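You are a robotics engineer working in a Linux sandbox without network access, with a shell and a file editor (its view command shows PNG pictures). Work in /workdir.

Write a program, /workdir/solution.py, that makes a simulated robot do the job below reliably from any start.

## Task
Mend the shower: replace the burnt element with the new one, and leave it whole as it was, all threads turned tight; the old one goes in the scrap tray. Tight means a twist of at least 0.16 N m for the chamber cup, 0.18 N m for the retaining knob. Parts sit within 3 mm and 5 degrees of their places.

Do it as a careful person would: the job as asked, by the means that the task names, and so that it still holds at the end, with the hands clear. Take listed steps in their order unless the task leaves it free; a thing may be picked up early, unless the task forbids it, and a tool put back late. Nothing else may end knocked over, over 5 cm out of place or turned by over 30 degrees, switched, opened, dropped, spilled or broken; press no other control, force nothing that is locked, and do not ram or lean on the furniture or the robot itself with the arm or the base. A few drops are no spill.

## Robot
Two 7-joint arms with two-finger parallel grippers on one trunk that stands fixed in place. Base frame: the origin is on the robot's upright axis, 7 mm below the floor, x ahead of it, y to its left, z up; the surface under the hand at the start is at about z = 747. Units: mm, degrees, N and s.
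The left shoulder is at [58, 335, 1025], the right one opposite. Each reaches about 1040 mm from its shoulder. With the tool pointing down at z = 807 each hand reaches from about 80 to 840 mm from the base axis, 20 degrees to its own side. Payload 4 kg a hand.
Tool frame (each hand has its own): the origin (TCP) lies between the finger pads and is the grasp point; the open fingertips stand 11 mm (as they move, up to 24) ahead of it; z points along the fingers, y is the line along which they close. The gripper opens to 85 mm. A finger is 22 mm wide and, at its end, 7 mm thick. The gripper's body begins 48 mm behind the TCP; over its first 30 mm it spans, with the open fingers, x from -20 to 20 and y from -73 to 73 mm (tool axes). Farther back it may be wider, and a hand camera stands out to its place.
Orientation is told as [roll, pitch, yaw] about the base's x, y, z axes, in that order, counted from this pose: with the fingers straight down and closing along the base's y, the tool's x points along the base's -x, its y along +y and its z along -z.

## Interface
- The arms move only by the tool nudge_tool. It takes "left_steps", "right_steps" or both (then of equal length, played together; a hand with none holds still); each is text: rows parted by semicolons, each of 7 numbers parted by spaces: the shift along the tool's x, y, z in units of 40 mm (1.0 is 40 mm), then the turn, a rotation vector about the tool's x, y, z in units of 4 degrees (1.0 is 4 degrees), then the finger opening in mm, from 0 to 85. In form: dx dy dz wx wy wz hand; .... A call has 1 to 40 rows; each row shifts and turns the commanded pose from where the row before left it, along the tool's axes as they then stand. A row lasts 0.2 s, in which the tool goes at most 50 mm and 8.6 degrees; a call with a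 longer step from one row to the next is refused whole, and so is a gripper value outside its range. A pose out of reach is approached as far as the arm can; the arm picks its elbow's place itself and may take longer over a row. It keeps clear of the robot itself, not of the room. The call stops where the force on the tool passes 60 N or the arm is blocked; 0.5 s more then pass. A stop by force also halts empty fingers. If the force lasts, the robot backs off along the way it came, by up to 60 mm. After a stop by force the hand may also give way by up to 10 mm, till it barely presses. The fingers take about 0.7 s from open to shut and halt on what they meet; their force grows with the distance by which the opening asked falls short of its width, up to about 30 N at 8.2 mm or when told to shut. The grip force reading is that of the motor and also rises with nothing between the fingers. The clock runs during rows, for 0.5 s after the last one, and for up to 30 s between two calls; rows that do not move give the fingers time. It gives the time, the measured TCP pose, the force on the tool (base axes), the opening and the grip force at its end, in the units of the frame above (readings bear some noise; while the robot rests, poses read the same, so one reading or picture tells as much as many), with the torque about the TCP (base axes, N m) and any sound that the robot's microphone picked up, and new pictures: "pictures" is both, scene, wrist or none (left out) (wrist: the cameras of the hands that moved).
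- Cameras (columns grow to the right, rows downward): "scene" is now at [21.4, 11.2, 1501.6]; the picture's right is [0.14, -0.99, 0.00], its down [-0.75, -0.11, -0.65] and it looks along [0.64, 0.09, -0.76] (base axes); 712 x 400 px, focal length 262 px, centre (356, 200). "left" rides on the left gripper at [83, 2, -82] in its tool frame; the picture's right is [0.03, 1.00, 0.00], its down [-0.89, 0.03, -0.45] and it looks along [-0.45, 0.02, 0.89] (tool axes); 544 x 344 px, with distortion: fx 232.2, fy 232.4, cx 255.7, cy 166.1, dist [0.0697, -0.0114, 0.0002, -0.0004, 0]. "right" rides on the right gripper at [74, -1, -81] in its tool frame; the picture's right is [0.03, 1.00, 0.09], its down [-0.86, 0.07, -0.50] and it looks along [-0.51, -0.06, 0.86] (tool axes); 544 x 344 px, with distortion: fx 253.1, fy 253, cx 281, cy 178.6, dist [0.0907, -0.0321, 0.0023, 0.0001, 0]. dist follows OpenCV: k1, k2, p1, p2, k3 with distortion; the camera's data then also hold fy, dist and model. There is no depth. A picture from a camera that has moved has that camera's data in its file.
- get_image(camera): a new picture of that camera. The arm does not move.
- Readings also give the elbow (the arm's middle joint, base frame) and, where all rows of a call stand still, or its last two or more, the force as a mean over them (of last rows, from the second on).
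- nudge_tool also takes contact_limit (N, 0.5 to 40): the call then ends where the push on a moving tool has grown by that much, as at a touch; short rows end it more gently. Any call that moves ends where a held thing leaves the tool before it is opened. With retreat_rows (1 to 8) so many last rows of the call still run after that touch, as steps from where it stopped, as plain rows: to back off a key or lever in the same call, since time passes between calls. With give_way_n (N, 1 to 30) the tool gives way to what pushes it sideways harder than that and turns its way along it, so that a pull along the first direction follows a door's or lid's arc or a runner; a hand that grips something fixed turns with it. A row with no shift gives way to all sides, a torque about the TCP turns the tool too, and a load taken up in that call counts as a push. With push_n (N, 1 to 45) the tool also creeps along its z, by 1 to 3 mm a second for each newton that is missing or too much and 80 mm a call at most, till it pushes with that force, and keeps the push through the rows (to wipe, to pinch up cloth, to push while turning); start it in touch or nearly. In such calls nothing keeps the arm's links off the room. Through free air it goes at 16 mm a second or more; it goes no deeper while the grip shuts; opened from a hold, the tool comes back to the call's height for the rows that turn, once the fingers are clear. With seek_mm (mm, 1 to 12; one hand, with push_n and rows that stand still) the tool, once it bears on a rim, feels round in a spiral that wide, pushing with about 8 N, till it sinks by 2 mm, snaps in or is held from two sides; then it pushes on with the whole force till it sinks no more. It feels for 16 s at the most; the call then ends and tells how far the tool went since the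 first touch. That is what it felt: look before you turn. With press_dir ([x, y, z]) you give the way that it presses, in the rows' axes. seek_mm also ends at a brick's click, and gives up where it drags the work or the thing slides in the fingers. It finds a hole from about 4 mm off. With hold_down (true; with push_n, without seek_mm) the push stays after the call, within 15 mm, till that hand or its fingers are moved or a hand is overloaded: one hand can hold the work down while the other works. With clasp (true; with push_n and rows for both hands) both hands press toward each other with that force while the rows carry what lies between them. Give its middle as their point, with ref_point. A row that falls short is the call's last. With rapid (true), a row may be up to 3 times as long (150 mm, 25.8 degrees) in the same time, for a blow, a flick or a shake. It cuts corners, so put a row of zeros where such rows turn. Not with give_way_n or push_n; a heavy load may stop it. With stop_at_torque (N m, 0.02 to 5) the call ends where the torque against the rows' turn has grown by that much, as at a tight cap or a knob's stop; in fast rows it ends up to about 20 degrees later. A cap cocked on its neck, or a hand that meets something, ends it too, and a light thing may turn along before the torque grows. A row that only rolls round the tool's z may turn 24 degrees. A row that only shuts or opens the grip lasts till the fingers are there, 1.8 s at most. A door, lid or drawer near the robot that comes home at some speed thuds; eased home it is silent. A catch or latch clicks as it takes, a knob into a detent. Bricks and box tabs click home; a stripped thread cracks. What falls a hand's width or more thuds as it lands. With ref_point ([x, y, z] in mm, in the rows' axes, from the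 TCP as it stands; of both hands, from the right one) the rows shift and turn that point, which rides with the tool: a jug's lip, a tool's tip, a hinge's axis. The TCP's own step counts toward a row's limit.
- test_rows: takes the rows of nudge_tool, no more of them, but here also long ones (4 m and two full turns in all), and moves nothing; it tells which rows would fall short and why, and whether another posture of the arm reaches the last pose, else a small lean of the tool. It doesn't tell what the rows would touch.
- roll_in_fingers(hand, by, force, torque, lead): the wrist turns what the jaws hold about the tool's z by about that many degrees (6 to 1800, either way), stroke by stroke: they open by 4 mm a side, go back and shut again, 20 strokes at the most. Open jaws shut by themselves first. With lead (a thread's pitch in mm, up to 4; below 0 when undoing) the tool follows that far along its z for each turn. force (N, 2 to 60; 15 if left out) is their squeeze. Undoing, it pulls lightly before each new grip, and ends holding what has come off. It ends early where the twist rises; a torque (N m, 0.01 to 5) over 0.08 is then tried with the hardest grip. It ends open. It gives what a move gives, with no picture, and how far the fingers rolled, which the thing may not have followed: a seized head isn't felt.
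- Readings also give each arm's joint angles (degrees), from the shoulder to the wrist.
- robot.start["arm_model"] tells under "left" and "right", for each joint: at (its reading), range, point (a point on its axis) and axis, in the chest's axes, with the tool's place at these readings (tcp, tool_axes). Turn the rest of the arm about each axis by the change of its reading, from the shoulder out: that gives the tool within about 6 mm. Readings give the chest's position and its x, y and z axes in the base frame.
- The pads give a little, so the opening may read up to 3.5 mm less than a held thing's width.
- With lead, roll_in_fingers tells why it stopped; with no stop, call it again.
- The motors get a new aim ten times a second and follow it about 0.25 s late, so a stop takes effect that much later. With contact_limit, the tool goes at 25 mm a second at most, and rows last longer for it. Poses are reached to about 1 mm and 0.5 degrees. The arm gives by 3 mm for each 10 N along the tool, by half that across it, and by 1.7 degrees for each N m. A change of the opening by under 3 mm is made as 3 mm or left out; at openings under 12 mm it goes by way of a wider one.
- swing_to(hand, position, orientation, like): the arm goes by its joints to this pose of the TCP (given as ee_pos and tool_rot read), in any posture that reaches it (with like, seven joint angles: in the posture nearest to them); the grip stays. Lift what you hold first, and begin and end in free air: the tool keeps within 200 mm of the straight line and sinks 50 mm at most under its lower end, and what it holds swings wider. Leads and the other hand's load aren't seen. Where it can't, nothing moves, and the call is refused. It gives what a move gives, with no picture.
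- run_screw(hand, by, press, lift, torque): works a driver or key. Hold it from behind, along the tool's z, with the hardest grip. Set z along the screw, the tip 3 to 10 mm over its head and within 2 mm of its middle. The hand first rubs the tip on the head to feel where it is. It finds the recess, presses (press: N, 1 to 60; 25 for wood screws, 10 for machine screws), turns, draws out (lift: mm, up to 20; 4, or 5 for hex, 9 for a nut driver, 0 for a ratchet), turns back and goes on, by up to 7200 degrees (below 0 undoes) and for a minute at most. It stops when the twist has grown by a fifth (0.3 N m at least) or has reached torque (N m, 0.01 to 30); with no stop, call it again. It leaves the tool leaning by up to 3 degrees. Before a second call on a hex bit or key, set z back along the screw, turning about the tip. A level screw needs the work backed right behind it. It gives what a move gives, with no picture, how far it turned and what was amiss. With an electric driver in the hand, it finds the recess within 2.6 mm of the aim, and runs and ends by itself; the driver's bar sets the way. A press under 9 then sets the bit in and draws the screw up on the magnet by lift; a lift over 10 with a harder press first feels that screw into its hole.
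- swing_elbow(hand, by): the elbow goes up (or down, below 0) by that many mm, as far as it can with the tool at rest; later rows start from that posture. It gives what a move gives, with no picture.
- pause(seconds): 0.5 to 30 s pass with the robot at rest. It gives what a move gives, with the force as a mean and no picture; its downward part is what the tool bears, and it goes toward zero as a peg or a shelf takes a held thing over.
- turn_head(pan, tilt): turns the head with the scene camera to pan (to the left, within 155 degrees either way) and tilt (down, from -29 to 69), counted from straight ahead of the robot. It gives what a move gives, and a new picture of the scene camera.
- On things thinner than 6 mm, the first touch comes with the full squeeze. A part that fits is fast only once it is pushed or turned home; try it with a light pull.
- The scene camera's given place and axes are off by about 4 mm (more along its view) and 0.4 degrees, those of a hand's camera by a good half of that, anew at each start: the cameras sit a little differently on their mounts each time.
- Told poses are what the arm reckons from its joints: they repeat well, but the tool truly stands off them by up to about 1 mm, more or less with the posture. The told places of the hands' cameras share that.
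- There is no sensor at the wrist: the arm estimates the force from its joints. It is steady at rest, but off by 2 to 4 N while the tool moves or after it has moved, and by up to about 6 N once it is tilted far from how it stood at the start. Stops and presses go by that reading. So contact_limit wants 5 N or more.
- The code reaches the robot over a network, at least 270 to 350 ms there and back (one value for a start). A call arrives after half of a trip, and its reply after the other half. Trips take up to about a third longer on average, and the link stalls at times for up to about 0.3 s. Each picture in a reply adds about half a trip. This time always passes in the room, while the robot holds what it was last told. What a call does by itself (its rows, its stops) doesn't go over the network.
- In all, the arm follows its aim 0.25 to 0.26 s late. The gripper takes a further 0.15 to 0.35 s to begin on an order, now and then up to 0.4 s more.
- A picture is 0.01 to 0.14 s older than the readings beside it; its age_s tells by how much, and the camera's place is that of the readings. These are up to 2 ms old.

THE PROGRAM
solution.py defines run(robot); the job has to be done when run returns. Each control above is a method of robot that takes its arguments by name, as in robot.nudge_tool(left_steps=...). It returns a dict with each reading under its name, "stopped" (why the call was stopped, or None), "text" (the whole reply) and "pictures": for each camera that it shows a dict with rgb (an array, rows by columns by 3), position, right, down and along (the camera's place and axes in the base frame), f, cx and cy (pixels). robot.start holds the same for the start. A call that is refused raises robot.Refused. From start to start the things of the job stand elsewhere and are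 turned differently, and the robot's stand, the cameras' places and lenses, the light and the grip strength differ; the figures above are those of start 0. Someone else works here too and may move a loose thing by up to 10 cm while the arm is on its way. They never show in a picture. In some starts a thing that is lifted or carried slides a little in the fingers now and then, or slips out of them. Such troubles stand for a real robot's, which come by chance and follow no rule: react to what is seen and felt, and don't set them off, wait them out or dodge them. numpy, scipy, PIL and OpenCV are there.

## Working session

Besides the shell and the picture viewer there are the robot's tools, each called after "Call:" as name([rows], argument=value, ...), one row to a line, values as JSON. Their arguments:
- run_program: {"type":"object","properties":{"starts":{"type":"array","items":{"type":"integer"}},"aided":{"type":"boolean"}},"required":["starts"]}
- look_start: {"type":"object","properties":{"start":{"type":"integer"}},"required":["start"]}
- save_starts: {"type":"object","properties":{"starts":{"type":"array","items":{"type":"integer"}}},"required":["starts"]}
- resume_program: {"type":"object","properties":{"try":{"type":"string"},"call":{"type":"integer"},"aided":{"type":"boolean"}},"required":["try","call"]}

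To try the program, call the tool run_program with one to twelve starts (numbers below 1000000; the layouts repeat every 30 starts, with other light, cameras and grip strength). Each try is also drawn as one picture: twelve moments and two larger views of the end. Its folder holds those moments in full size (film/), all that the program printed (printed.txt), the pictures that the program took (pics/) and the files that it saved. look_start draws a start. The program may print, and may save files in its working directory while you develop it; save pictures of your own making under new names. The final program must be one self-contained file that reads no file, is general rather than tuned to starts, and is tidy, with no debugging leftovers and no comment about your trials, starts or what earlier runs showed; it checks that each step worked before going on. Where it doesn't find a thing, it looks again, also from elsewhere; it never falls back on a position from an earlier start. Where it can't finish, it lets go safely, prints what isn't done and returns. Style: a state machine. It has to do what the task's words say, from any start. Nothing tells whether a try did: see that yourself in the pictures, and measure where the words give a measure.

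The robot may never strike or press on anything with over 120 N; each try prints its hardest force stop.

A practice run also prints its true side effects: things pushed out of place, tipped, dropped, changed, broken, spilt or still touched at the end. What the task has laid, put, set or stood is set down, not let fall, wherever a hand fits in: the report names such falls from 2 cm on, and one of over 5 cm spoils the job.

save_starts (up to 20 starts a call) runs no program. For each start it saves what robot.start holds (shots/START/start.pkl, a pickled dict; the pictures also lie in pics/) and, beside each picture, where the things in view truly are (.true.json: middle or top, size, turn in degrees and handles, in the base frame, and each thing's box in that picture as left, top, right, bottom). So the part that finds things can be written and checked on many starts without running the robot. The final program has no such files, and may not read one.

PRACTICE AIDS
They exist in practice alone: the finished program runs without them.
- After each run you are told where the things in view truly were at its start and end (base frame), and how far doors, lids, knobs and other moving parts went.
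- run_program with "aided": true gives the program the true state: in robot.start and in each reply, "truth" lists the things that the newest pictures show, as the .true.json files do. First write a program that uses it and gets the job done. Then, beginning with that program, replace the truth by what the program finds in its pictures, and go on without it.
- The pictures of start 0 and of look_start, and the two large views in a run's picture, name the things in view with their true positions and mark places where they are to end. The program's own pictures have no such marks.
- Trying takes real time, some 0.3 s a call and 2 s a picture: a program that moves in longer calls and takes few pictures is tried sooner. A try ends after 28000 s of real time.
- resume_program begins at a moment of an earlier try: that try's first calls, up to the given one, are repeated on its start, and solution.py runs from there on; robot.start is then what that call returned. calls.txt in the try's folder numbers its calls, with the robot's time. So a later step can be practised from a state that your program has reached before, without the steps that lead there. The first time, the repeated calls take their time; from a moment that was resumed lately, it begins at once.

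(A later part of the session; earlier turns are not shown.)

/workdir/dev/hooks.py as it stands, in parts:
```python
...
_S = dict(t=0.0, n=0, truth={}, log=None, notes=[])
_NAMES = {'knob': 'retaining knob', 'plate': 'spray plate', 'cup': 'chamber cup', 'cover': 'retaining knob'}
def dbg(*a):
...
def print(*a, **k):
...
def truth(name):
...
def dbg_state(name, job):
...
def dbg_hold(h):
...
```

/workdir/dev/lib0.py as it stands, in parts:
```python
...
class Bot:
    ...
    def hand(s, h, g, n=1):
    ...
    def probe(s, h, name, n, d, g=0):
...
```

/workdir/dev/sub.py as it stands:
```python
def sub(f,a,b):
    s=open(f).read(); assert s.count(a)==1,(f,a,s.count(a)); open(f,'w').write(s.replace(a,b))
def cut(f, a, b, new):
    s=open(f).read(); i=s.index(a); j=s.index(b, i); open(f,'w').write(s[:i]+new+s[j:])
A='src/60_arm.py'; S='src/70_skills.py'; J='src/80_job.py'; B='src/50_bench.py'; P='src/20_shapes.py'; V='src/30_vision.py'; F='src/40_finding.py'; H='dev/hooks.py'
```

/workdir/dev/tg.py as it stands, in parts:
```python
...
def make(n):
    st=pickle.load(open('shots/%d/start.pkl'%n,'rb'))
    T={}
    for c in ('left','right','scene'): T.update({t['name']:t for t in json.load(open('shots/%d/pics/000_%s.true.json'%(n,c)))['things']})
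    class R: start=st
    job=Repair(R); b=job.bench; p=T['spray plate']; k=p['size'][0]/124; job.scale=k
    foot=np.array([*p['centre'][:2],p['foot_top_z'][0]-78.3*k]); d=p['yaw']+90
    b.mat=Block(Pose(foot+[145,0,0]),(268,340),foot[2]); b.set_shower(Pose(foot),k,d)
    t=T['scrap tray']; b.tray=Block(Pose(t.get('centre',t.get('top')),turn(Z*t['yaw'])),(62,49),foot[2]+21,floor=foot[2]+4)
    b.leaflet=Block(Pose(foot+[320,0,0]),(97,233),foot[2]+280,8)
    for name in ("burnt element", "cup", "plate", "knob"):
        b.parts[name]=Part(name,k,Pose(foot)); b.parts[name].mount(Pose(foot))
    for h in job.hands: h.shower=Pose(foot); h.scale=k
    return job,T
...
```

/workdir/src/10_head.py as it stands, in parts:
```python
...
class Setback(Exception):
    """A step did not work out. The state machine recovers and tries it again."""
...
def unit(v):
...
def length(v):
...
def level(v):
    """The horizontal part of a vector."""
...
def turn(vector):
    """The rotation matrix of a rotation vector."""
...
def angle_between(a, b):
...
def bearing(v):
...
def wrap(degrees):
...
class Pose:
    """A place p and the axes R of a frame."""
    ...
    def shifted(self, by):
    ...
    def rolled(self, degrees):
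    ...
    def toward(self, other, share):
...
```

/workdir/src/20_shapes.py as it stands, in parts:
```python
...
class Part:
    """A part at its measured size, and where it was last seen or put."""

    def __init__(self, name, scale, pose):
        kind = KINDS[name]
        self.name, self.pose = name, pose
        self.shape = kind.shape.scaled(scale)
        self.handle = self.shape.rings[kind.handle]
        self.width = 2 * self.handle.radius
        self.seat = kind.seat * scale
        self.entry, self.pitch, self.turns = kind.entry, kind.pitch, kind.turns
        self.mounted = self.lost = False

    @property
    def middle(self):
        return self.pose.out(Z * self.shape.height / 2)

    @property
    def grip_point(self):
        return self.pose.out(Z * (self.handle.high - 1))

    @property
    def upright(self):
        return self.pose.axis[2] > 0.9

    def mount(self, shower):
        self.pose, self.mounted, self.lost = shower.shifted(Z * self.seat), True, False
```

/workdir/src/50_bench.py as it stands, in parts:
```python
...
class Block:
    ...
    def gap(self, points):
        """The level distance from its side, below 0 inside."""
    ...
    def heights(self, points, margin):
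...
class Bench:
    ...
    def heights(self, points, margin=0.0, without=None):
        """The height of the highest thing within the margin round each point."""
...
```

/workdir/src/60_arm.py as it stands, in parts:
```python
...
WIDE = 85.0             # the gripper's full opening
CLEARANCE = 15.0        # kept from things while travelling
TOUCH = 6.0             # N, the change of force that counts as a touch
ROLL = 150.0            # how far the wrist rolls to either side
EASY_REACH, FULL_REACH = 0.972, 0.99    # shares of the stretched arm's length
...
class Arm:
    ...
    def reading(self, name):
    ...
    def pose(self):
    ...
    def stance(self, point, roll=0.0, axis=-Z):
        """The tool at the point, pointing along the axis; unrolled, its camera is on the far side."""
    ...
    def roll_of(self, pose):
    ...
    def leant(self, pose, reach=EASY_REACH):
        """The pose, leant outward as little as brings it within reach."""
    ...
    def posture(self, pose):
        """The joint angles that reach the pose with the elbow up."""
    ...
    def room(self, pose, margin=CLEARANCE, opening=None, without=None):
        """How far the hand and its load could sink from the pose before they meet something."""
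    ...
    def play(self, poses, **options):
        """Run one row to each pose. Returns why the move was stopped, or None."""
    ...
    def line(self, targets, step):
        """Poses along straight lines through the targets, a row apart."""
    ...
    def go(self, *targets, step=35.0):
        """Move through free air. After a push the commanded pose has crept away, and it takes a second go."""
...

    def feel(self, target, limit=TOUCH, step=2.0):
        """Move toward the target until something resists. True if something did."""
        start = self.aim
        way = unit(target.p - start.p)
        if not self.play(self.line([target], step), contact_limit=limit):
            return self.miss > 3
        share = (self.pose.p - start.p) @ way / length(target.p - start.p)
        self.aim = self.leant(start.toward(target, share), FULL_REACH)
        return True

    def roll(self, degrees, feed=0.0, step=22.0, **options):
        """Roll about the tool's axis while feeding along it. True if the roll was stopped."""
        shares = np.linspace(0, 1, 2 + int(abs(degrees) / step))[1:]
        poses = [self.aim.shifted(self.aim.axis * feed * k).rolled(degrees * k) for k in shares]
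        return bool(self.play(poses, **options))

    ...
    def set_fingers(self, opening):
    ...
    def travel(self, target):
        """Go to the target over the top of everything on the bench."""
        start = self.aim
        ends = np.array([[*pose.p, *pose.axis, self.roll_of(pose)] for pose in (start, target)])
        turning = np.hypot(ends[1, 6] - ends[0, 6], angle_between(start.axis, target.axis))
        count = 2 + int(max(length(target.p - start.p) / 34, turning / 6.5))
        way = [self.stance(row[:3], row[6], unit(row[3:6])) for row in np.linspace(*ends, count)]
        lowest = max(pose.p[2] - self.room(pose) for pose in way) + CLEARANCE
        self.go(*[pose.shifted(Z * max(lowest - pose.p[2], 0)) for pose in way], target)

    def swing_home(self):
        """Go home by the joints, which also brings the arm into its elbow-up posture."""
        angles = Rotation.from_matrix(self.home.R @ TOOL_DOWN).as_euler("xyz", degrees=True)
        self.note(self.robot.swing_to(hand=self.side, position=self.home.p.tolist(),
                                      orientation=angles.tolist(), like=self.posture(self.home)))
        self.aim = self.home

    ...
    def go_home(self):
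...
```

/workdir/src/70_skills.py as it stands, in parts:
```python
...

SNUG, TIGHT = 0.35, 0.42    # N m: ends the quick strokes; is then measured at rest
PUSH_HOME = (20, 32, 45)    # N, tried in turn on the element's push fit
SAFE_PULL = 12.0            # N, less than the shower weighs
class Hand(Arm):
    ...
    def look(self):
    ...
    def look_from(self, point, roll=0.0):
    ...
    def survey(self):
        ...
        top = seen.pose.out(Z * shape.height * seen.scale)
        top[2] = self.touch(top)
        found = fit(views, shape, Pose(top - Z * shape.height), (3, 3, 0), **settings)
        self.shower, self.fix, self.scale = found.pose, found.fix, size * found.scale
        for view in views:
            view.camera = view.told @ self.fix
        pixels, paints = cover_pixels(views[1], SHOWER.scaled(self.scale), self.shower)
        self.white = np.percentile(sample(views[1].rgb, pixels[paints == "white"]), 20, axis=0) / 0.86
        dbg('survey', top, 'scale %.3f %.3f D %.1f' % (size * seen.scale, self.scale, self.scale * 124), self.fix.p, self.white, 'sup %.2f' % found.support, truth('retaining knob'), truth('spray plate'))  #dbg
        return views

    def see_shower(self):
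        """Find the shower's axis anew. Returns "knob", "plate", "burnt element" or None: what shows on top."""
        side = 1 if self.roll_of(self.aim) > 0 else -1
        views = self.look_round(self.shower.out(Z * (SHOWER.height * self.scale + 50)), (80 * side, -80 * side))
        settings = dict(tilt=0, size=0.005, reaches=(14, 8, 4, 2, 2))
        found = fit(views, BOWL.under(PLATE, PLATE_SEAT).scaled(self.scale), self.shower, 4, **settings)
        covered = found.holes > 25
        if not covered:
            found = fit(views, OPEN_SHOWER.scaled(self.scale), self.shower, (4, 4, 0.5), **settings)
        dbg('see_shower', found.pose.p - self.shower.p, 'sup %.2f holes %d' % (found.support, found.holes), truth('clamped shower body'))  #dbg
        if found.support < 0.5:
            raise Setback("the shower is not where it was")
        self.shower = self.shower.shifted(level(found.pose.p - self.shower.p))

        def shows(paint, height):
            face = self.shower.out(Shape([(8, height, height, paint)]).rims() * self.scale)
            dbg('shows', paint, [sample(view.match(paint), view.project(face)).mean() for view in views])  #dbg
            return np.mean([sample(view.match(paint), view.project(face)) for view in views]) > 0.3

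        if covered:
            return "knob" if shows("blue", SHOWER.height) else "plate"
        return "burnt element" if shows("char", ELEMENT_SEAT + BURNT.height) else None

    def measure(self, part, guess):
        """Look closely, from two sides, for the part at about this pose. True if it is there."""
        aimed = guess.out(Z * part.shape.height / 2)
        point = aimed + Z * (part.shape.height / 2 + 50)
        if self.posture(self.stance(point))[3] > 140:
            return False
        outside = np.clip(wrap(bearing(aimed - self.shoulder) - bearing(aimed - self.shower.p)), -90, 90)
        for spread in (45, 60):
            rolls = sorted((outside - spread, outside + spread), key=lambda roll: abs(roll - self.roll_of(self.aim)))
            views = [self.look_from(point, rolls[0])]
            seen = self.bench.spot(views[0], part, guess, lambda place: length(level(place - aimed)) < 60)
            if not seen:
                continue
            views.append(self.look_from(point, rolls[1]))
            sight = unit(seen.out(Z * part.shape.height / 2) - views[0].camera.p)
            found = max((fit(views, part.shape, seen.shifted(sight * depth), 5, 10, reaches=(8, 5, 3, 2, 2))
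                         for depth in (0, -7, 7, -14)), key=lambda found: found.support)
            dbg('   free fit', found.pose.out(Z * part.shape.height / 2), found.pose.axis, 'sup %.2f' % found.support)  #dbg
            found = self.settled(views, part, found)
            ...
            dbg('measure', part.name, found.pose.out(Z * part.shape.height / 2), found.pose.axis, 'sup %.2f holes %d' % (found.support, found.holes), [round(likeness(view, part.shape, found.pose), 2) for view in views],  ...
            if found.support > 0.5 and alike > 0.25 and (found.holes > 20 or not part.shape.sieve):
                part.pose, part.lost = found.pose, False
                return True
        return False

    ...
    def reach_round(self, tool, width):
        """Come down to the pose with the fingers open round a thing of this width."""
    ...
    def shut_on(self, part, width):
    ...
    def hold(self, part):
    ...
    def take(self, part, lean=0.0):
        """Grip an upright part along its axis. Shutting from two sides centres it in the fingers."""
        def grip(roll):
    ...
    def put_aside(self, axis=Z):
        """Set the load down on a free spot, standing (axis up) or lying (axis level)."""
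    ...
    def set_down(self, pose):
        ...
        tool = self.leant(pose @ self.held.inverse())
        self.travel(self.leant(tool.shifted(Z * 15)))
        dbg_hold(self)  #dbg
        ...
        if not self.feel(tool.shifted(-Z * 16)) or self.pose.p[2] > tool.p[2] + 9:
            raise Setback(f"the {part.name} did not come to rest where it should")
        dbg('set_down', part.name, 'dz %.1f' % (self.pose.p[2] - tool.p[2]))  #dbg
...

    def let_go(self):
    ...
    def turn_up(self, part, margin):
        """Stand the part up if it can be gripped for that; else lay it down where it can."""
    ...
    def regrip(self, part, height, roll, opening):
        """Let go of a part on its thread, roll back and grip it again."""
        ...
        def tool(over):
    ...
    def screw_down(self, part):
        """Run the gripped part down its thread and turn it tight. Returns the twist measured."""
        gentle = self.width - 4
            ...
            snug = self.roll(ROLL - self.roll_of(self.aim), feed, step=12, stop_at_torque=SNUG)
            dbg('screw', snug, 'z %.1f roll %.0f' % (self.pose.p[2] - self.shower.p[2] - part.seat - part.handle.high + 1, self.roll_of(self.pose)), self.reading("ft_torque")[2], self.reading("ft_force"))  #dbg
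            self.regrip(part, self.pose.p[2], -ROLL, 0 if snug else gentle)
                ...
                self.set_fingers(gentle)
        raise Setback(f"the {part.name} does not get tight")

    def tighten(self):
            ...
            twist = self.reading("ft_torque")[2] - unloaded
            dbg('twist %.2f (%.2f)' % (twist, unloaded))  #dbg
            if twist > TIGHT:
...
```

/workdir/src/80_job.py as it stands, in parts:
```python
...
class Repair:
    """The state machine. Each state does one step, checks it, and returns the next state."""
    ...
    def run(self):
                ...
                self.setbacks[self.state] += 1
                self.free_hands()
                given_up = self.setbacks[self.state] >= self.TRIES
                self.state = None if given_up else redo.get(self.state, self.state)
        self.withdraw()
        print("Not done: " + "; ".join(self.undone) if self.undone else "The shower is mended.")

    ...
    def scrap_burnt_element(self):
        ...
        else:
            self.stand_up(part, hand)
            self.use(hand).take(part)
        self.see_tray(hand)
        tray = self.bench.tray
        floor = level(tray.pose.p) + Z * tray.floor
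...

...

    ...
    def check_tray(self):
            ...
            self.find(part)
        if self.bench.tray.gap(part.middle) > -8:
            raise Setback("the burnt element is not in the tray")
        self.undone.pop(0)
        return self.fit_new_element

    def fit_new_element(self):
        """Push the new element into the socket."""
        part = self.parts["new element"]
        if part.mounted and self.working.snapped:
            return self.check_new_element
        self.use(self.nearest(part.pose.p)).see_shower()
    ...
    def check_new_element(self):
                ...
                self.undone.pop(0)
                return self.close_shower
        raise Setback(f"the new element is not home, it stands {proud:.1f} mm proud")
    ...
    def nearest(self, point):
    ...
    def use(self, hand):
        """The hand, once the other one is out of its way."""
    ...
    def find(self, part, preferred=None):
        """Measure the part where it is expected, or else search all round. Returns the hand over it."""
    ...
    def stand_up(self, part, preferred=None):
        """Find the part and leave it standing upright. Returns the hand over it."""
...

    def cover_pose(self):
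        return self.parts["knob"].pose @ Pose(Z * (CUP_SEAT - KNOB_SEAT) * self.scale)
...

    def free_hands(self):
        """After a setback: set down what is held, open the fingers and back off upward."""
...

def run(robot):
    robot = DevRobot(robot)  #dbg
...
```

```bash
cd /workdir && cat > dev/e1.py <<'EOF'
exec(open('dev/sub.py').read())
# --- arm
sub(A, '''CLEARANCE = 15.0        # kept from things while travelling
''', '''CLEARANCE = 15.0        # kept from things while travelling
LOAD_CLEARANCE = 25.0   # the same with a load, which may have slid in the fingers
''')
cut(A, '    def feel(self', '    def roll(self', '''    def probe(self, target, limit=TOUCH, step=2.0):
        """Move toward the target until something resists. True if something did."""
        start = self.aim
        way = unit(target.p - start.p)
        if not self.play(self.line([target], step), contact_limit=limit):
            return self.miss > 3
        share = (self.pose.p - start.p) @ way / length(target.p - start.p)
        self.aim = self.leant(start.toward(target, share), FULL_REACH)
        return True

    def feel(self, target, step=2.0):
        """Like probe; but as the force is only estimated, a touch counts once it is felt twice in one place."""
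        touched = None
        while self.probe(target, step=step):
            if touched is not None and length(self.pose.p - touched) < 2.5:
                return True
            touched = self.pose.p
        return False

''')
sub(A, '''        lowest = max(pose.p[2] - self.room(pose) for pose in way) + CLEARANCE
''', '''        lowest = max(pose.p[2] - self.room(pose) for pose in way) + (LOAD_CLEARANCE if self.load else CLEARANCE)
''')
sub(A, '''    @property
    def miss(self):''', '''    @property
    def torque(self):
        """The torque on the tool about the vertical, in N m."""
        return float(self.reading("ft_torque")[2])

    @property
    def miss(self):''')
# --- skills
sub(S, 'SNUG, TIGHT = 0.35, 0.42    # N m: ends the quick strokes; is then measured at rest\n',
 '''SNUG = 0.35                 # N m: ends a quick stroke
AIMED, TIGHT = 0.45, 0.34   # N m: the twist aimed at, and the least accepted; the readings are rough
''')
cut(S, '        self.travel(self.leant(tool.shifted(Z * 15)))', '''        dbg('set_down\'''', '''        above = tool.shifted(Z * LOAD_CLEARANCE)
        self.travel(self.leant(above))
        dbg_hold(self)  #dbg
        self.go(above)
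        if not self.feel(tool.shifted(-Z * 16)) or self.pose.p[2] > tool.p[2] + 18:
            raise Setback(f"the {part.name} did not come to rest where it should")
''')
sub(S, 'if not self.feel(start.shifted(Z * by).rolled(twist), SAFE_PULL, 3.0):', 'if not self.probe(start.shifted(Z * by).rolled(twist), SAFE_PULL, 3.0):')
sub(S, 'self.feel(self.aim.shifted(Z * 9), step=1.2)', 'self.probe(self.aim.shifted(Z * 9), step=1.2)')
cut(S, '    def regrip(self', '    def unscrew', '''    def roll_back(self, part, height, roll):
        """Let go of a part on its thread, and roll the open fingers back round it for the next stroke."""
        point = level(self.shower.p) + Z * height
        self.go(Pose(point, self.aim.R))
        self.set_fingers(part.width + 14)
        self.roll(roll - self.roll_of(self.aim))
        self.go(self.stance(point, roll))

''')
sub(S, '''            self.regrip(part, min(height, part.grip_point[2] + 2 + stroke * part.pitch * ROLL / 180), ROLL, 0)
''', '''            self.roll_back(part, min(height, part.grip_point[2] + 2 + stroke * part.pitch * ROLL / 180), ROLL)
            self.set_fingers(0)
''')
sub(S, 'clear = tool(CLEARANCE - self.room(tool(0)))', 'clear = tool(LOAD_CLEARANCE - self.room(tool(0)))')
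s=open(S).read(); i=s.index('    def screw_down'); open(S,'w').write(s[:i]+'''    def screw_down(self, part):
        """Run the gripped part down its thread and turn it tight. Returns the twist measured."""
        gentle, height = self.width - 4, self.pose.p[2]
        strokes = int(part.turns * 180 / ROLL) + 1
        for stroke in range(strokes + 8):
            self.set_fingers(gentle)
            start = self.roll_of(self.aim)
            snug = self.roll(ROLL - start, part.pitch * (ROLL - start) / 360 + 0.6, step=12, stop_at_torque=SNUG)
            dbg('screw', snug, 'z %.1f roll %.0f' % (self.pose.p[2] - part.grip_point[2], self.roll_of(self.pose)), self.torque, self.reading("ft_force"))  #dbg
            height -= part.pitch * (self.roll_of(self.aim) - start) / 360
            self.roll_back(part, max(height, part.grip_point[2] + 1.5), -ROLL)
            dbg_yaw(self)  #dbg
            for _ in range(4 if snug or stroke > strokes else 0):
                twist = self.tighten(part)
                if twist > TIGHT:
                    return twist
                if twist < 0.12:
                    break
        raise Setback(f"the {part.name} does not get tight")

    def tighten(self, part):
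        """Turn on in small steps with the hardest grip. Returns the twist: the torque that goes as the fingers open."""
        unloaded = self.torque
        self.set_fingers(0)
        for step in range(24):
            self.roll(1.2)
            loaded = self.torque
            dbg('twist %.2f (%.2f)' % (loaded - unloaded, unloaded))  #dbg
            if loaded - unloaded > AIMED or (step > 4 and loaded - unloaded < 0.1):
                break
        self.set_fingers(part.width + 14)
        dbg('released %.2f' % (loaded - self.torque))  #dbg
        dbg_yaw(self)  #dbg
        return loaded - self.torque
''')
sub(J, '''            hand.turn_up(part, margin)
''', '''            hand.turn_up(part, margin)
            margin = 6.0
''')
open(H,'a').write('''
def dbg_yaw(h):
    h.look(); dbg('yaws', [(_S['truth'].get(n) or {}).get('yaw') for n in ('retaining knob', 'spray plate', 'chamber cup', 'clamped shower body')], [(_S['truth'].get(n) or {}).get('foot_top_z') for n in ('retaining knob', 'chamber cup')])
''')
EOF
python3 dev/e1.py && python3 dev/build.py
cat > dev/tw.py <<'EOF'
import sys,glob,re
for d in sorted(glob.glob('/workdir/runs/'+sys.argv[1]+'*')):
    out=''
    for l in open(d+'/log.txt'):
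        w=l.split()
        if w[2]=='offer': out+='\n   '+' '.join(w[3:w.index('foot')])+': '
        elif w[2]=='screw': out+='[%s z%s r%s T%s] '%(w[3][0],w[5],w[7],w[8])
        elif w[2]=='twist': out+=str(round(float(w[3])*100))+' '
        elif w[2]=='released': out+='=> %s '%w[3]
        elif w[2]=='yaws' and len(sys.argv)>2: out+='{%s} '%re.sub(r'\.0|None| ','',l[l.index('yaws')+6:].split(']')[0])
        elif w[2]=='touch' and out: out+='touch '+w[4]
        elif w[2]=='PRINT' and ':' in l: out+='\n  !! '+l.strip()
    print(d.split('/')[-1],out)
EOF
grep -h CONTACT -B1 runs/023_start101/log.txt | grep -v track | grep -o 'contact_limit.: [0-9.]*\|p \[[^]]*\]\|F \[[^]]*\]\|CONTACT' | tr '\n' ' ' | sed 's/CONTACT/C\n/g' | head -30; cat dev/tg.py | head -30
```

```text
1699 lines
p [655.7, -21.4, 930.8] F [-0.2, -1.0, 1.5] contact_limit': 6.0 p [656.1, -21.9, 916.2] F [0.5, -1.1, 2.5] C
 p [655.1, -22.1, 937.0] F [1.0, -1.2, 0.5] contact_limit': 6.0 p [655.2, -22.8, 916.4] F [0.9, -0.9, 1.7] C
 contact_limit': 6.0 p [598.3, -220.5, 778.7] F [0.2, -0.9, 1.0] C
 contact_limit': 6.0 p [589.4, -191.6, 797.1] F [1.0, -0.5, 1.5] C
 p [655.3, -22.6, 892.4] F [1.7, 0.3, -1.6] contact_limit': 6.0 p [655.3, -22.6, 892.4] F [0.7, -0.5, -1.7] C
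 p [655.6, -22.4, 893.5] F [0.5, 0.1, -2.7] contact_limit': 6.0 p [655.6, -22.4, 893.5] F [-0.6, -0.5, -1.7] C
 p [655.9, -22.3, 894.2] F [2.5, 0.7, -3.5] contact_limit': 6.0 p [656.0, -22.2, 894.2] F [0.0, -0.7, -3.0] C
 p [655.4, -22.7, 895.6] F [0.9, -0.3, -2.2] contact_limit': 6.0 p [655.4, -22.7, 895.6] F [1.0, -0.7, -2.0] C
 p [655.5, -22.4, 896.6] F [0.5, -0.4, -3.2] contact_limit': 6.0 p [655.5, -22.4, 896.6] F [-0.5, -1.0, -2.0] C
 p [655.5, -22.6, 897.0] F [0.4, -0.5, -1.0] contact_limit': 6.0 p [655.5, -22.5, 897.1] F [-0.5, -1.2, -1.3] C
 p [655.6, -22.6, 897.9] F [1.3, 1.2, -2.7] contact_limit': 6.0 p [655.6, -22.5, 897.9] F [0.7, 0.3, -1.2] C
 p [655.5, -22.4, 898.8] F [0.4, 0.5, -1.7] contact_limit': 6.0 p [655.5, -22.4, 898.8] F [-0.1, -0.7, -2.3] C
 contact_limit': 6.0 p [475.7, 36.0, 761.9] F [1.0, -0.2, 1.3] C
 contact_limit': 6.0 p [716.3, -262.9, 786.5] F [0.7, -0.2, 1.9] C
 p [656.0, -22.3, 862.0] F [1.1, 0.1, 0.8] contact_limit': 6.0 p [656.0, -22.3, 862.0] F [0.6, -0.2, -0.8] C
 p [656.0, -22.5, 865.1] F [0.8, -0.1, 2.3] contact_limit': 6.0 p [656.0, -22.5, 865.1] F [1.5, 0.1, -1.0] C
 contact_limit': 6.0 p [455.2, -83.1, 787.4] F [0.5, -1.0, 0.3] C
 contact_limit': 6.0 p [785.9, 212.1, 796.8] F [-0.6, -1.5, 2.4] C
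 contact_limit': 6.0 p [655.2, -22.8, 854.3] F [1.6, -0.3, 1.9] C
 p [655.7, -22.4, 894.3] F [0.5, -0.8, 0.0] contact_limit': 6.0 p [655.5, -22.4, 878.8] F [0.9, -0.9, 1.6] C
 contact_limit': 6.0 p [656.0, -22.6, 865.9] F [1.1, 0.1, 1.6] C
 p [654.9, -22.5, 927.2] F [1.0, -0.7, -0.5] contact_limit': 6.0 p [655.1, -22.1, 911.5] F [2.2, -0.5, 1.3] C
 contact_limit': 6.0 p [655.9, -21.9, 863.7] F [1.3, 0.0, 2.9] contact_limit': 6.0 p [655.9, -21.9, 863.7] F [1.6, 0.4, 0.6] C
 contact_limit': 6.0 p [656.2, -22.1, 913.9] F [-0.2, -2.1, 1.4] C
 contact_limit': 6.0 p [655.7, -22.5, 900.7] F [0.8, -0.7, 0.9] C
 p [655.8, -22.8, 932.4] F [1.1, -0.1, -1.1] contact_limit': 6.0 p [656.5, -22.2, 916.7] F [1.0, -0.3, 2.7] C
 # offline: does turn_up find a plan for each layout (and moved elements)?
exec(open('/workdir/dev/replay.py').read())
import json
class Done(Exception): pass
rng=np.random.default_rng(0)
def make(n):
    st=pickle.load(open('shots/%d/start.pkl'%n,'rb'))
    T={}
    for c in ('left','right','scene'): T.update({t['name']:t for t in json.load(open('shots/%d/pics/000_%s.true.json'%(n,c)))['things']})
    class R: start=st
    job=Repair(R); b=job.bench; p=T['spray plate']; k=p['size'][0]/124; job.scale=k
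    foot=np.array([*p['centre'][:2],p['foot_top_z'][0]-78.3*k]); d=p['yaw']+90
    b.mat=Block(Pose(foot+[145,0,0]),(268,340),foot[2]); b.set_shower(Pose(foot),k,d)
    t=T['scrap tray']; b.tray=Block(Pose(t.get('centre',t.get('top')),turn(Z*t['yaw'])),(62,49),foot[2]+21,floor=foot[2]+4)
    b.leaflet=Block(Pose(foot+[320,0,0]),(97,233),foot[2]+280,8)
    for name in ("burnt element", "cup", "plate", "knob"):
        b.parts[name]=Part(name,k,Pose(foot)); b.parts[name].mount(Pose(foot))
    for h in job.hands: h.shower=Pose(foot); h.scale=k
    return job,T
def plan(job,part,margin=6):
    h=job.nearest(part.pose.p)
    def rr(tool,width): raise Done('w%.0f slant%.0f'%(width,angle_between(tool.axis,-Z)))
    h.reach_round=rr
    try: h.turn_up(part,margin)
    except (Done,Setback) as e: return str(e) if isinstance(e,Done) else 'NONE'
if __name__=='__main__':
  bad=0;tot=0
  for n in range(30):
    job,T=make(n); b=job.bench
    if 'new element' not in T: print(n,'no truth'); continue
```

```bash
cd /workdir && python3 - <<'EOF'
exec(open('dev/sub.py').read())
sub(A,'''        start = self.aim
        way = unit(target.p - start.p)
        if not self.play(self.line([target], step), contact_limit=limit):
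            return self.miss > 3
        share = (self.pose.p - start.p) @ way / length(target.p - start.p)
''','''        start, way = self.aim, target.p - self.aim.p
        if not self.play(self.line([target], step), contact_limit=limit):
            return self.miss > 3
        share = (self.pose.p - start.p) @ way / max(way @ way, 1.0)
''')
EOF
python3 dev/build.py; cat > dev/tl.py <<'EOF'
exec(open('/workdir/dev/tg.py').read().split("if __name__")[0])
for n in range(30):
    job,T=make(n); b=job.bench; k=job.scale
    h=job.nearest(b.shower.p); o=[x for x in job.hands if x is not h][0]
    def lean(h,z): 
        p=h.leant(h.stance(b.shower.p+Z*z),FULL_REACH); return round(angle_between(p.axis,-Z),1)
    print(n,np.round(b.shower.p),round(k,2),'cover',[lean(h,146*k+45*k+c) for c in (0,15,25)],'elem other',[lean(o,107*k+11*k+c) for c in (0,15,25)])
EOF
python3 dev/tl.py
```

```text
1698 lines
0 [660.  42. 758.] 1.03 cover [0.0, 0.0, 0.0] elem other [0.0, 0.5, 1.0]
1 [681. -55. 746.] 1.08 cover [0.0, 0.0, 0.5] elem other [4.0, 4.5, 5.0]
2 [623.  41. 752.] 1.01 cover [0.0, 0.0, 0.0] elem other [0.0, 0.0, 0.0]
3 [640.  -8. 753.] 1.06 cover [0.0, 0.0, 0.0] elem other [0.0, 0.0, 0.0]
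4 [649. -61. 749.] 0.98 cover [0.0, 0.0, 0.0] elem other [0.0, 0.0, 0.5]
5 [665. -74. 742.] 0.94 cover [0.0, 0.0, 0.0] elem other [2.5, 3.0, 3.5]
6 [694. -49. 752.] 0.96 cover [0.0, 1.0, 1.5] elem other [5.0, 5.5, 6.0]
7 [666. -18. 755.] 1.0 cover [0.0, 0.0, 0.5] elem other [0.0, 0.0, 0.0]
8 [674.  50. 742.] 1.06 cover [0.0, 0.0, 0.0] elem other [2.0, 3.0, 3.0]
9 [636. -46. 743.] 0.98 cover [0.0, 0.0, 0.0] elem other [0.0, 0.0, 0.0]
10 [642. -81. 760.] 0.94 cover [0.0, 0.0, 0.0] elem other [0.5, 1.0, 1.5]
11 [656. -22. 748.] 0.99 cover [0.0, 0.0, 0.0] elem other [0.0, 0.0, 0.0]
12 [624.  31. 748.] 0.98 cover [0.0, 0.0, 0.0] elem other [0.0, 0.0, 0.0]
13 [680. -33. 762.] 0.99 cover [0.0, 1.0, 1.5] elem other [2.0, 2.5, 3.0]
14 [629.  70. 756.] 0.94 cover [0.0, 0.0, 0.0] elem other [0.0, 0.0, 0.0]
15 [602.  10. 746.] 1.05 cover [0.0, 0.0, 0.0] elem other [0.0, 0.0, 0.0]
16 [628. -26. 745.] 0.96 cover [0.0, 0.0, 0.0] elem other [0.0, 0.0, 0.0]
17 [618.  35. 756.] 0.98 cover [0.0, 0.0, 0.0] elem other [0.0, 0.0, 0.0]
18 [618. -36. 761.] 0.96 cover [0.0, 0.0, 0.0] elem other [0.0, 0.0, 0.0]
19 [646. -33. 745.] 0.93 cover [0.0, 0.0, 0.0] elem other [0.0, 0.0, 0.0]
20 [674. -29. 746.] 0.97 cover [0.0, 0.0, 0.0] elem other [0.0, 0.5, 1.0]
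21 [619. -33. 751.] 1.02 cover [0.0, 0.0, 0.0] elem other [0.0, 0.0, 0.0]
22 [628. 106. 743.] 1.04 cover [0.0, 0.0, 0.0] elem other [1.0, 1.5, 2.0]
23 [652.  55. 755.] 1.03 cover [0.0, 0.0, 0.0] elem other [0.0, 0.5, 0.5]
24 [651.  45. 751.] 1.03 cover [0.0, 0.0, 0.0] elem other [0.0, 0.0, 0.0]
25 [642. -38. 748.] 0.97 cover [0.0, 0.0, 0.0] elem other [0.0, 0.0, 0.0]
26 [581.  13. 745.] 1.05 cover [0.0, 0.0, 0.0] elem other [0.0, 0.0, 0.0]
27 [624. -46. 756.] 1.05 cover [0.0, 0.0, 0.0] elem other [0.0, 0.0, 0.0]
28 [ 596. -140.  743.] 1.03 cover [0.0, 0.0, 0.0] elem other [0.5, 1.0, 1.5]
29 [598. -96. 746.] 0.98 cover [0.0, 0.0, 0.0] elem other [0.0, 0.0, 0.0]
```

```bash
cd /workdir && python3 - <<'EOF'
exec(open('dev/sub.py').read())
sub(S,'''            if found.support > 0.5 and alike > 0.25 and (found.holes > 20 or not part.shape.sieve):
''','''            middle = found.pose.out(Z * part.shape.height / 2)
            sunk = middle[2] < self.bench.heights(middle, -5, part) + 3
            if found.support > 0.5 and alike > 0.25 and (found.holes > 20 or not part.shape.sieve) and not sunk:
''')
sub(J,'''        else:
            self.stand_up(part, hand)
            self.use(hand).take(part)
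''','''        else:
            self.find(part, hand)
            if self.in_tray(part):
                return self.check_tray
            self.stand_up(part, hand)
            self.use(hand).take(part)
''')
sub(J,'''        if self.bench.tray.gap(part.middle) > -8:
''','''        if not self.in_tray(part):
''')
sub(J,'''    def cover_pose(self):''','''    def in_tray(self, part):
        return self.bench.tray.gap(part.middle) < -12

    def cover_pose(self):''')
EOF
ls runs/023_start129/*.pkl; dev/l 023_start129 | grep STATE; ls dev
cat > dev/x_layknob.py <<'EOF'

def _x(self):
    part = self.parts['knob']
    hand = self.stand_up(part, self.nearest(self.bench.shower.p))
    hand.take(part, 45)
    hand.put_aside(X)
    for d in (X, -X, Y, -Y):
        p = part.middle + Z * 60
        roll = np.clip(wrap(bearing(p - hand.shoulder) - bearing(d)), -150, 150)
        hand.look_from(p, roll)
        dbg('axis', part.pose.axis, truth('knob'))
    dbg_state('close_shower', self)
    return None
_x.__name__ = 'close_shower'
Repair.close_shower = _x
EOF
```

```text
runs/023_start129/rec.pkl
runs/023_start129/state_0.pkl
runs/023_start129/state_129.pkl
runs/023_start129/state_146.pkl
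runs/023_start129/state_183.pkl
runs/023_start129/state_188.pkl
runs/023_start129/state_207.pkl
runs/023_start129/state_210.pkl
runs/023_start129/state_237.pkl
runs/023_start129/state_242.pkl
runs/023_start129/state_292.pkl
runs/023_start129/state_30.pkl
runs/023_start129/state_312.pkl
runs/023_start129/state_337.pkl
runs/023_start129/state_464.pkl
runs/023_start129/state_68.pkl
[0 0] STATE look_around
[30 78] STATE stand_new_element
[68 155] STATE open_shower
[129 310] STATE open_shower
[146 349] STATE open_shower
[183 433] STATE open_shower
[188 441] STATE scrap_burnt_element
[207 484] STATE check_tray
[210 490] STATE fit_new_element
[237 546] STATE check_new_element
[242 557] STATE close_shower
[292 678] STATE close_shower
[312 719] STATE close_shower
[337 779] STATE close_shower
[464 1034] STATE check_shower
build.py
cal.py
e1.py
e10.py
e11.py
e12.py
e2.py
e3.py
e4.py
e5.py
e6.py
e7.py
e8.py
e9.py
el.pkl
fix.pkl
hooks.py
kin.py
l
lg.sh
lib0.py
mont.py
off.py
replay.py
s4.pkl
sub.py
tg.py
tl.py
tm.py
ts.py
tw.py
x1.py
```

```bash
cd /workdir && python3 dev/build.py runs/023_start129/state_337.pkl && sed -n '335,339p' runs/023_start129/calls.txt | cut -c1-200
```

```text
1707 lines
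335 775.9 s nudge_tool
336 777.4 s nudge_tool
337 778.8 s nudge_tool
338 782.7 s nudge_tool
339 784.1 s nudge_tool
```

Call:
resume_program(try="023_start129", call=337, aided=true)

```text
start 129: the program ran to its end; ended at 988 s after 93 calls; force stops 0; side effects: none; picture: runs/024_start129/film.png
truly, at the start (base frame, mm): spray plate middle [636.0, -45.0, 839.0], turned -76.0 degrees; new element middle [484.0, -208.0, 744.0], turned 166.0 degrees; retaining knob middle [636.0, -45.0, 873.0], turned -76.0 degrees; scrap tray top [706.0, 186.0, 746.0], turned 85.0 degrees; clamped shower body middle [656.0, -40.0, 781.0], turned -76.0 degrees; scrap tray middle [706.0, 186.0, 753.0], turned 85.0 degrees
truly, at the end (base frame, mm): spray plate middle [636.0, -45.0, 839.0], turned -92.0 degrees; new element middle [636.0, -45.0, 826.0], turned 161.0 degrees; retaining knob middle [636.0, -45.0, 873.0], turned -26.0 degrees; burnt element middle [706.0, 185.0, 769.0], turned -106.0 degrees; scrap tray top [706.0, 186.0, 746.0], turned 85.0 degrees
The knob took a twist of 0.47 N m.
The shower is mended.
t=988 calls=93
```

```bash
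cd /workdir && python3 dev/tw.py 024 y; python3 dev/build.py runs/023_start129/state_337.pkl dev/x_layknob.py
```

```text
024_start129 
   knob over 20.5: 
   sought knob over 5.1: [F z4.2 r150 T0.06] {39,-92,,-76} [F z2.6 r150 T-0.06] {99,-92,,-76} [F z0.5 r150 T-0.06] {161,-92,,-76} [F z0.0 r150 T0.03] {-141,-92,,-76} [F z-0.9 r150 T-0.12] {-81,-92,,-76} [F z-1.2 r150 T0.31] {-17,-92,,-76} [T z-1.0 r-146 T-0.19] {-25,-92,,-76} 34 49 => 0.47 {-26,-92,,-76} touch -0.08
1722 lines
```

Call:
resume_program(try="023_start129", call=337, aided=true)

```text
start 129: the program ran to its end; ended at 972 s after 95 calls; force stops 0; side effects: none; picture: runs/025_start129/film.png
truly, at the start (base frame, mm): spray plate middle [636.0, -45.0, 839.0], turned -76.0 degrees; new element middle [484.0, -208.0, 744.0], turned 166.0 degrees; retaining knob middle [636.0, -45.0, 873.0], turned -76.0 degrees; scrap tray top [706.0, 186.0, 746.0], turned 85.0 degrees; clamped shower body middle [656.0, -40.0, 781.0], turned -76.0 degrees; scrap tray middle [706.0, 186.0, 753.0], turned 85.0 degrees
truly, at the end (base frame, mm): spray plate middle [636.0, -45.0, 839.0], turned -92.0 degrees; retaining knob middle [595.0, -226.0, 756.0], turned 40.0 degrees; burnt element middle [706.0, 185.0, 769.0], turned -106.0 degrees; scrap tray top [706.0, 186.0, 746.0], turned 85.0 degrees
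close_shower: there is no free spot for the knob
close_shower: there is no free spot for the knob
close_shower: there is no free spot for the knob
freeing the right hand: the knob slipped out of the fingers
close_shower: there is no free spot for the knob
close_shower: the right arm was stopped: out of reach
Not done: leave the shower closed and tight
t=972 calls=95
```

```bash
cd /workdir && dev/l 025 | cut -c1-200 | grep -v 'free fit'
```

```text
[0 0] STATE close_shower
[5 789] measure knob [535.84  93.99 755.38] [0. 0. 1.] sup 0.84 holes 0 [0.65, 0.61] T:[536.0, 94.0, 756.0] yaw -119.0 tilt 0 z [743.0, 770.0] size 32.0
[9 798] shut knob w-width -0.7 off [-0.32 -0.15 14.02]
[13 807] shut knob w-width -1.1 off [-9.71  0.34  8.57]
[14 807] base knob T: off(tool) [ 0.15 -0.46 -0.72] tilt 0/0
[14 807] PRINT close_shower: there is no free spot for the knob
[16 813] hold knob T: off(tool) [ 0.94  0.09 -0.51] tilt 0/0
[19 820] set_down knob dz -1.4
[23 826] STATE close_shower
[28 838] measure knob [ 596.08 -225.2   755.36] [0. 0. 1.] sup 0.86 holes 0 [0.61, 0.57] T:[596.0, -225.0, 756.0] yaw -106.0 tilt 0 z [743.0, 770.0] size 32.0
[32 847] shut knob w-width -0.7 off [-0.46 -0.11 12.34]
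[36 855] shut knob w-width -0.7 off [-8.52 -0.55  8.65]
[37 855] base knob T: off(tool) [ 0.37  0.22 -0.53] tilt 0/0
[37 855] PRINT close_shower: there is no free spot for the knob
[39 860] hold knob T: off(tool) [ 1.21 -0.46 -0.82] tilt 0/0
[42 867] set_down knob dz -1.1
[46 873] STATE close_shower
[51 884] measure knob [ 595.55 -226.    755.37] [0. 0. 1.] sup 0.88 holes 0 [0.61, 0.6] T:[596.0, -226.0, 756.0] yaw -31.0 tilt 0 z [743.0, 770.0] size 32.0
[55 894] shut knob w-width -0.3 off [-0.19  0.28 13.03]
[59 902] shut knob w-width -0.3 off [-9.28 -0.28  8.45]
[60 902] base knob T: off(tool) [ 1.26 -0.    0.36] tilt 0/0
[60 902] PRINT close_shower: there is no free spot for the knob
[61 904] PRINT freeing the right hand: the knob slipped out of the fingers
[63 908] STATE close_shower
[70 921] measure knob [ 592.55 -225.21  755.35] [0. 0. 1.] sup 0.91 holes 0 [0.63, 0.6] T:[593.0, -225.0, 756.0] yaw -35.0 tilt 0 z [743.0, 770.0] size 32.0
[74 930] shut knob w-width 0.1 off [ 0.29 -0.42 13.05]
[78 938] shut knob w-width -0.3 off [-8.18  0.64  9.  ]
[79 938] base knob T: off(tool) [-0.28  0.13 -1.2 ] tilt 0/0
[79 938] PRINT close_shower: there is no free spot for the knob
[81 943] hold knob T: off(tool) [-0.08 -0.29 -1.28] tilt 0/0
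[84 950] set_down knob dz -1.0
[88 956] STATE close_shower
[92 966] PRINT close_shower: the right arm was stopped: out of reach
[95 972] PRINT Not done: leave the shower closed and tight
[95 972] END
```

```bash
cd /workdir && dev/l 025 84 95 | grep -v guess; dev/l 025 60 62
```

```text
[84 950]   . nudge r 8 {'contact_limit': 6.0} p [595.4, -226.3, 767.7] r [0.1, 45.2, -94.0] F [2.2, -0.7, -0.5] Tz 0.43 w 31.2 39.9 j [-21, 60, -15, 88, 137, -51, -48] CONTACT
[84 950] set_down knob dz -1.0
[85 952]   . nudge r 1  p [595.4, -226.3, 767.7] r [0.1, 45.2, -94.0] F [2.5, -0.6, -1.0] Tz 0.42 w 51.9 0.1 j [-21, 60, -15, 88, 137, -51, -48] 
[86 953]   . nudge r 3  p [595.4, -226.1, 802.3] r [0.0, 45.2, -94.1] F [1.4, -0.7, 0.1] Tz 0.13 w 51.9 0.2 j [-21, 56, -14, 88, 137, -54, -51] 
[86 953]    track [-0.41  0.03 -0.4 ] [-0.01 -0.06 -0.25]
[87 955]   . nudge r 1  p [595.5, -226.1, 802.6] r [0.1, 45.2, -94.0] F [1.4, -0.7, 0.1] Tz 0.12 w 72.0 0.0 j [-21, 56, -14, 88, 137, -54, -51] 
[88 956]   . nudge r 3  p [595.7, -225.4, 837.9] r [0.2, 45.1, -94.0] F [1.3, -0.3, -0.8] Tz 0.16 w 72.0 0.1 j [-20, 52, -13, 88, 137, -57, -53] 
[88 956]    track [-0.03  0.72  0.28] [-0.12 -0.18 -0.24]
[88 956] STATE close_shower
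[89 962]   . nudge r 22  p [595.8, -225.5, 819.2] r [0.2, 0.0, 146.1] F [2.7, -0.3, -0.4] Tz 0.08 w 71.5 0.1 j [47, 82, 100, 84, 97, -101, -175] 
[89 962]    track [ 0.34  0.18 -0.12] [-0.17  0.11  0.08]
[90 964]   . nudge r 1  p [595.8, -225.5, 819.2] r [0.2, 0.0, 146.1] F [2.8, -0.3, -0.4] Tz 0.08 w 85.3 0.1 j [47, 82, 100, 84, 97, -101, -175] 
[91 964]   . get_image {'camera': 'right'}
[92 966]   . nudge r 16  p [595.9, -225.8, 819.3] r [0.2, 0.0, 145.6] F [1.8, -0.5, -1.3] Tz 0.1 w 85.3 0.0 j [46, 87, 107, 84, 92, -108, -176]  right hand out of reach, approached as far as the arm can: row 2 (row 2: joint 7 at its end (1 is at the 
[92 966] PRINT close_shower: the right arm was stopped: out of reach
[93 967]   . nudge r 1  p [595.8, -225.5, 819.2] r [0.2, 0.0, 145.6] F [1.9, -0.5, -1.3] Tz 0.1 w 85.3 0.0 j [46, 87, 107, 84, 92, -108, -176] 
[94 968]   . nudge r 3  p [594.5, -223.9, 853.7] r [0.1, 0.0, 146.1] F [1.7, -0.8, -1.5] Tz -0.1 w 85.3 0.1 j [46, 84, 108, 83, 95, -109, -175] 
[94 968]    track [-1.4  1.9 -0.6] [ 0.08 -0.06  0.5 ]
[95 972]   . nudge r 12  p [420.4, -420.9, 1028.7] r [-0.3, 0.2, 166.1] F [2.0, 0.0, 0.5] Tz -0.05 w 85.3 0.0 j [41, 50, 112, 100, 134, -100, -122] 
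[95 972]    track [ 0.47 -0.91 -0.9 ] [ 0.24 -0.27  0.14]
[95 972] PRINT Not done: leave the shower closed and tight
[95 972] END
[60 902]   . get_image {'camera': 'right'}
[60 902] base knob T: off(tool) [ 1.26 -0.    0.36] tilt 0/0
[60 902] PRINT close_shower: there is no free spot for the knob
[61 904]   . nudge r 16  p [595.7, -226.3, 800.5] r [-1.9, 40.7, 172.6] F [0.2, 1.2, 0.2] Tz 0.03 w 0.0 28.5 j [-19, 62, -60, 123, 124, 65, -124] stopped in row 5 (right hand): the held thing left the tool; the commanded pose is now the measured one
[61 904] PRINT freeing the right hand: the knob slipped out of the fingers
[62 906]   . nudge r 1  p [595.8, -226.4, 800.5] r [-1.8, 40.7, 172.7] F [0.3, 1.6, 0.2] Tz 0.01 w 20.0 0.2 j [-19, 62, -60, 123, 124, 65, -124] 
```

```bash
cd /workdir && python3 - <<'EOF'
exec(open('dev/sub.py').read())
cut(A,'    def swing_home(self)','        angles = Rotation','''    def swing_home(self):
        """Go home by the joints, well above the bench. That also restores the arm's elbow-up posture."""
        below = self.home.p[2] - self.pose.p[2]
        if below > 30:
            self.go(self.aim.shifted(Z * below))
''')
sub(J,'''        self.withdraw()
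''','')
sub(J,'''        self.undone.pop(0)
        return None
''','''        self.undone.pop(0)
        return self.withdraw

    def withdraw(self):
        for hand in self.hands:
            hand.go_home()
        return None
''')
cut(J,'    def free_hands(self)','def run(robot)','''    def recover(self):
        """After a setback: set down what is held, open the fingers and take the hand out of the way."""
        hand = self.working
        steps = [hand.put_aside] if hand.load else []
        if self.parts:
            steps += [hand.let_go, hand.go_home, hand.swing_home]
        for step in steps:
            try:
                step()
            except (Setback, self.robot.Refused) as trouble:
                print(f"freeing the {hand.side} hand: {trouble}")


''')
sub(J,'self.free_hands()','self.recover()')
sub('dev/x_layknob.py','hand.put_aside(X)','hand.put_aside(unit(level(hand.pose.axis)))')
sub('dev/x_layknob.py',"    for d in","    hand.go_home(); hand.swing_home()\n    for d in")
EOF
python3 dev/build.py runs/023_start129/state_337.pkl dev/x_layknob.py
```

```text
1726 lines
```

Call:
resume_program(try="023_start129", call=337, aided=true)

```text
start 129: the program ran to its end; ended at 1053 s after 125 calls; force stops 0; side effects: none; picture: runs/026_start129/film.png
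truly, at the start (base frame, mm): spray plate middle [636.0, -45.0, 839.0], turned -76.0 degrees; new element middle [484.0, -208.0, 744.0], turned 166.0 degrees; retaining knob middle [636.0, -45.0, 873.0], turned -76.0 degrees; scrap tray top [706.0, 186.0, 746.0], turned 85.0 degrees; clamped shower body middle [656.0, -40.0, 781.0], turned -76.0 degrees; scrap tray middle [706.0, 186.0, 753.0], turned 85.0 degrees
truly, at the end (base frame, mm): spray plate middle [636.0, -45.0, 839.0], turned -92.0 degrees; retaining knob middle [595.0, -226.0, 756.0], turned -108.0 degrees; burnt element middle [706.0, 185.0, 769.0], turned -106.0 degrees; scrap tray top [706.0, 186.0, 746.0], turned 85.0 degrees
close_shower: there is no free spot for the knob
close_shower: there is no free spot for the knob
close_shower: there is no free spot for the knob
close_shower: there is no free spot for the knob
close_shower: there is no free spot for the knob
Not done: leave the shower closed and tight
t=1052 calls=125
```

```bash
cd /workdir && cat > dev/x_layknob.py <<'EOF'

def _x(self):
    part = self.parts['knob']
    hand = self.stand_up(part, self.nearest(self.bench.shower.p))
    hand.take(part); hand.put_aside()
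    tool = hand.stance(part.middle + Z * 2, 90) @ Pose(np.zeros(3), turn(Y * 55)) @ Pose(-Z * 20)
    hand.reach_round(tool, part.width); hand.shut_on(part, part.width); hand.hold(part)
    hand.go(hand.aim.shifted(Z * 40))
    hand.go(hand.aim @ Pose(np.zeros(3), turn(Y * -90)))
    hand.feel(hand.aim.shifted(-Z * 60))
    hand.let_go()
    for roll in (-135, -90, -45, 0, 45, 90, 135):
        hand.look_from(part.middle + Z * 64, roll)
        dbg('axis', part.pose.axis, truth('knob'))
    part.lost = True
    dbg_state('close_shower', self)
    return None
_x.__name__ = 'close_shower'
Repair.close_shower = _x
Repair.TRIES = 1
EOF
python3 dev/build.py runs/023_start129/state_337.pkl dev/x_layknob.py; cat dev/mont.py
```

```text
1730 lines
import sys,pickle,cv2,numpy as np
# usage: mont.py out cols scale files...
out,cols,sc=sys.argv[1],int(sys.argv[2]),float(sys.argv[3])
ims=[]
for f in sys.argv[4:]:
    crop=None
    if '@' in f: f,c=f.split('@'); crop=[int(x) for x in c.split(',')]
    im=pickle.load(open(f,'rb'))['rgb'][...,::-1] if f.endswith('pkl') else cv2.imread(f)
    if crop: im=im[crop[1]:crop[3],crop[0]:crop[2]]
    im=cv2.resize(np.ascontiguousarray(im),None,fx=sc,fy=sc,interpolation=cv2.INTER_CUBIC if sc>=1 else cv2.INTER_AREA)
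    cv2.putText(im,'/'.join(f.split('/')[-2:]),(5,14),0,0.45,(0,255,255),1)
    ims.append(im)
H=max(i.shape[0] for i in ims);W=max(i.shape[1] for i in ims)
rows=(len(ims)+cols-1)//cols
M=np.zeros((rows*H,cols*W,3),np.uint8)
for i,im in enumerate(ims): M[i//cols*H:i//cols*H+im.shape[0],i%cols*W:i%cols*W+im.shape[1]]=im
cv2.imwrite(out,M)
```

Call:
resume_program(try="023_start129", call=337, aided=true)

```text
start 129: the program ran to its end; ended at 843 s after 29 calls; force stops 0; side effects: none; picture: runs/027_start129/film.png
truly, at the start (base frame, mm): spray plate middle [636.0, -45.0, 839.0], turned -76.0 degrees; new element middle [484.0, -208.0, 744.0], turned 166.0 degrees; retaining knob middle [636.0, -45.0, 873.0], turned -76.0 degrees; scrap tray top [706.0, 186.0, 746.0], turned 85.0 degrees; clamped shower body middle [656.0, -40.0, 781.0], turned -76.0 degrees; scrap tray middle [706.0, 186.0, 753.0], turned 85.0 degrees
truly, at the end (base frame, mm): spray plate middle [636.0, -45.0, 839.0], turned -92.0 degrees; retaining knob middle [596.0, -225.0, 756.0], turned -154.0 degrees; burnt element middle [706.0, 185.0, 769.0], turned -106.0 degrees; scrap tray top [706.0, 186.0, 746.0], turned 85.0 degrees
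close_shower: something is in the way of the fingers
Not done: leave the shower closed and tight
t=843 calls=29
```

```bash
cd /workdir && dev/l 027 21 26 | grep -v track
```

```text
[21 820]   . nudge r 3  p [595.6, -225.5, 804.1] r [-0.3, 0.2, -138.4] F [1.5, 0.4, 0.1] Tz -0.11 w 50.4 0.0 j [33, 52, 42, 85, -38, 58, 59] 
[22 821]   . nudge r 1  p [595.7, -225.7, 803.5] r [-0.4, 0.1, -138.4] F [1.5, 0.4, 0.0] Tz -0.12 w 50.0 0.1 j [33, 52, 42, 84, -38, 58, 59] 
[23 827]   . nudge r 25  p [592.4, -209.4, 798.5] r [0.1, 55.1, 101.2] F [-1.7, 0.0, 2.3] Tz 0.32 w 50.0 0.0 j [68, 94, 90, 70, -39, 78, -84] 
[24 829]   . nudge r 10 {'contact_limit': 6.0} p [592.5, -208.9, 779.7] r [-0.6, 54.2, 100.9] F [-2.8, -1.1, 3.1] Tz 0.36 w 50.0 0.1 j [68, 95, 89, 71, -41, 77, -84] CONTACT
[25 831]   . nudge r 4 {'contact_limit': 6.0} p [592.4, -208.8, 780.1] r [-0.4, 54.5, 101.2] F [-1.8, -0.7, 2.5] Tz 0.18 w 50.0 0.1 j [68, 95, 89, 70, -40, 77, -84] CONTACT
[25 831] PRINT close_shower: something is in the way of the fingers
[26 832]   . nudge r 1  p [592.2, -209.0, 780.1] r [-0.6, 54.6, 100.9] F [-3.0, -1.3, 2.4] Tz 0.32 w 70.4 0.0 j [68, 95, 89, 70, -40, 77, -84] 
```

```bash
cd /workdir && sed -i 's/part.middle + Z \* 2, 90)/part.middle + Z * 2, -90)/' dev/x_layknob.py && python3 dev/build.py runs/023_start129/state_337.pkl dev/x_layknob.py
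```

```text
1730 lines
```

Call:
resume_program(try="023_start129", call=337, aided=true)

```text
start 129: the program ran to its end; ended at 868 s after 47 calls; force stops 0; side effects: none; picture: runs/028_start129/film.png
truly, at the start (base frame, mm): spray plate middle [636.0, -45.0, 839.0], turned -76.0 degrees; new element middle [484.0, -208.0, 744.0], turned 166.0 degrees; retaining knob middle [636.0, -45.0, 873.0], turned -76.0 degrees; scrap tray top [706.0, 186.0, 746.0], turned 85.0 degrees; clamped shower body middle [656.0, -40.0, 781.0], turned -76.0 degrees; scrap tray middle [706.0, 186.0, 753.0], turned 85.0 degrees
truly, at the end (base frame, mm): spray plate middle [636.0, -45.0, 839.0], turned -92.0 degrees; retaining knob middle [603.0, -254.0, 758.0], turned -168.0 degrees; burnt element middle [706.0, 185.0, 769.0], turned -106.0 degrees; scrap tray top [706.0, 186.0, 746.0], turned 85.0 degrees; clamped shower body middle [656.0, -40.0, 781.0], turned -76.0 degrees; shower work board middle [770.0, -50.0, 737.0], turned -87.0 degrees; shower leaflet middle [934.0, -42.0, 869.0], turned -87.0 degrees
Not done: leave the shower closed and tight
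t=868 calls=47
```

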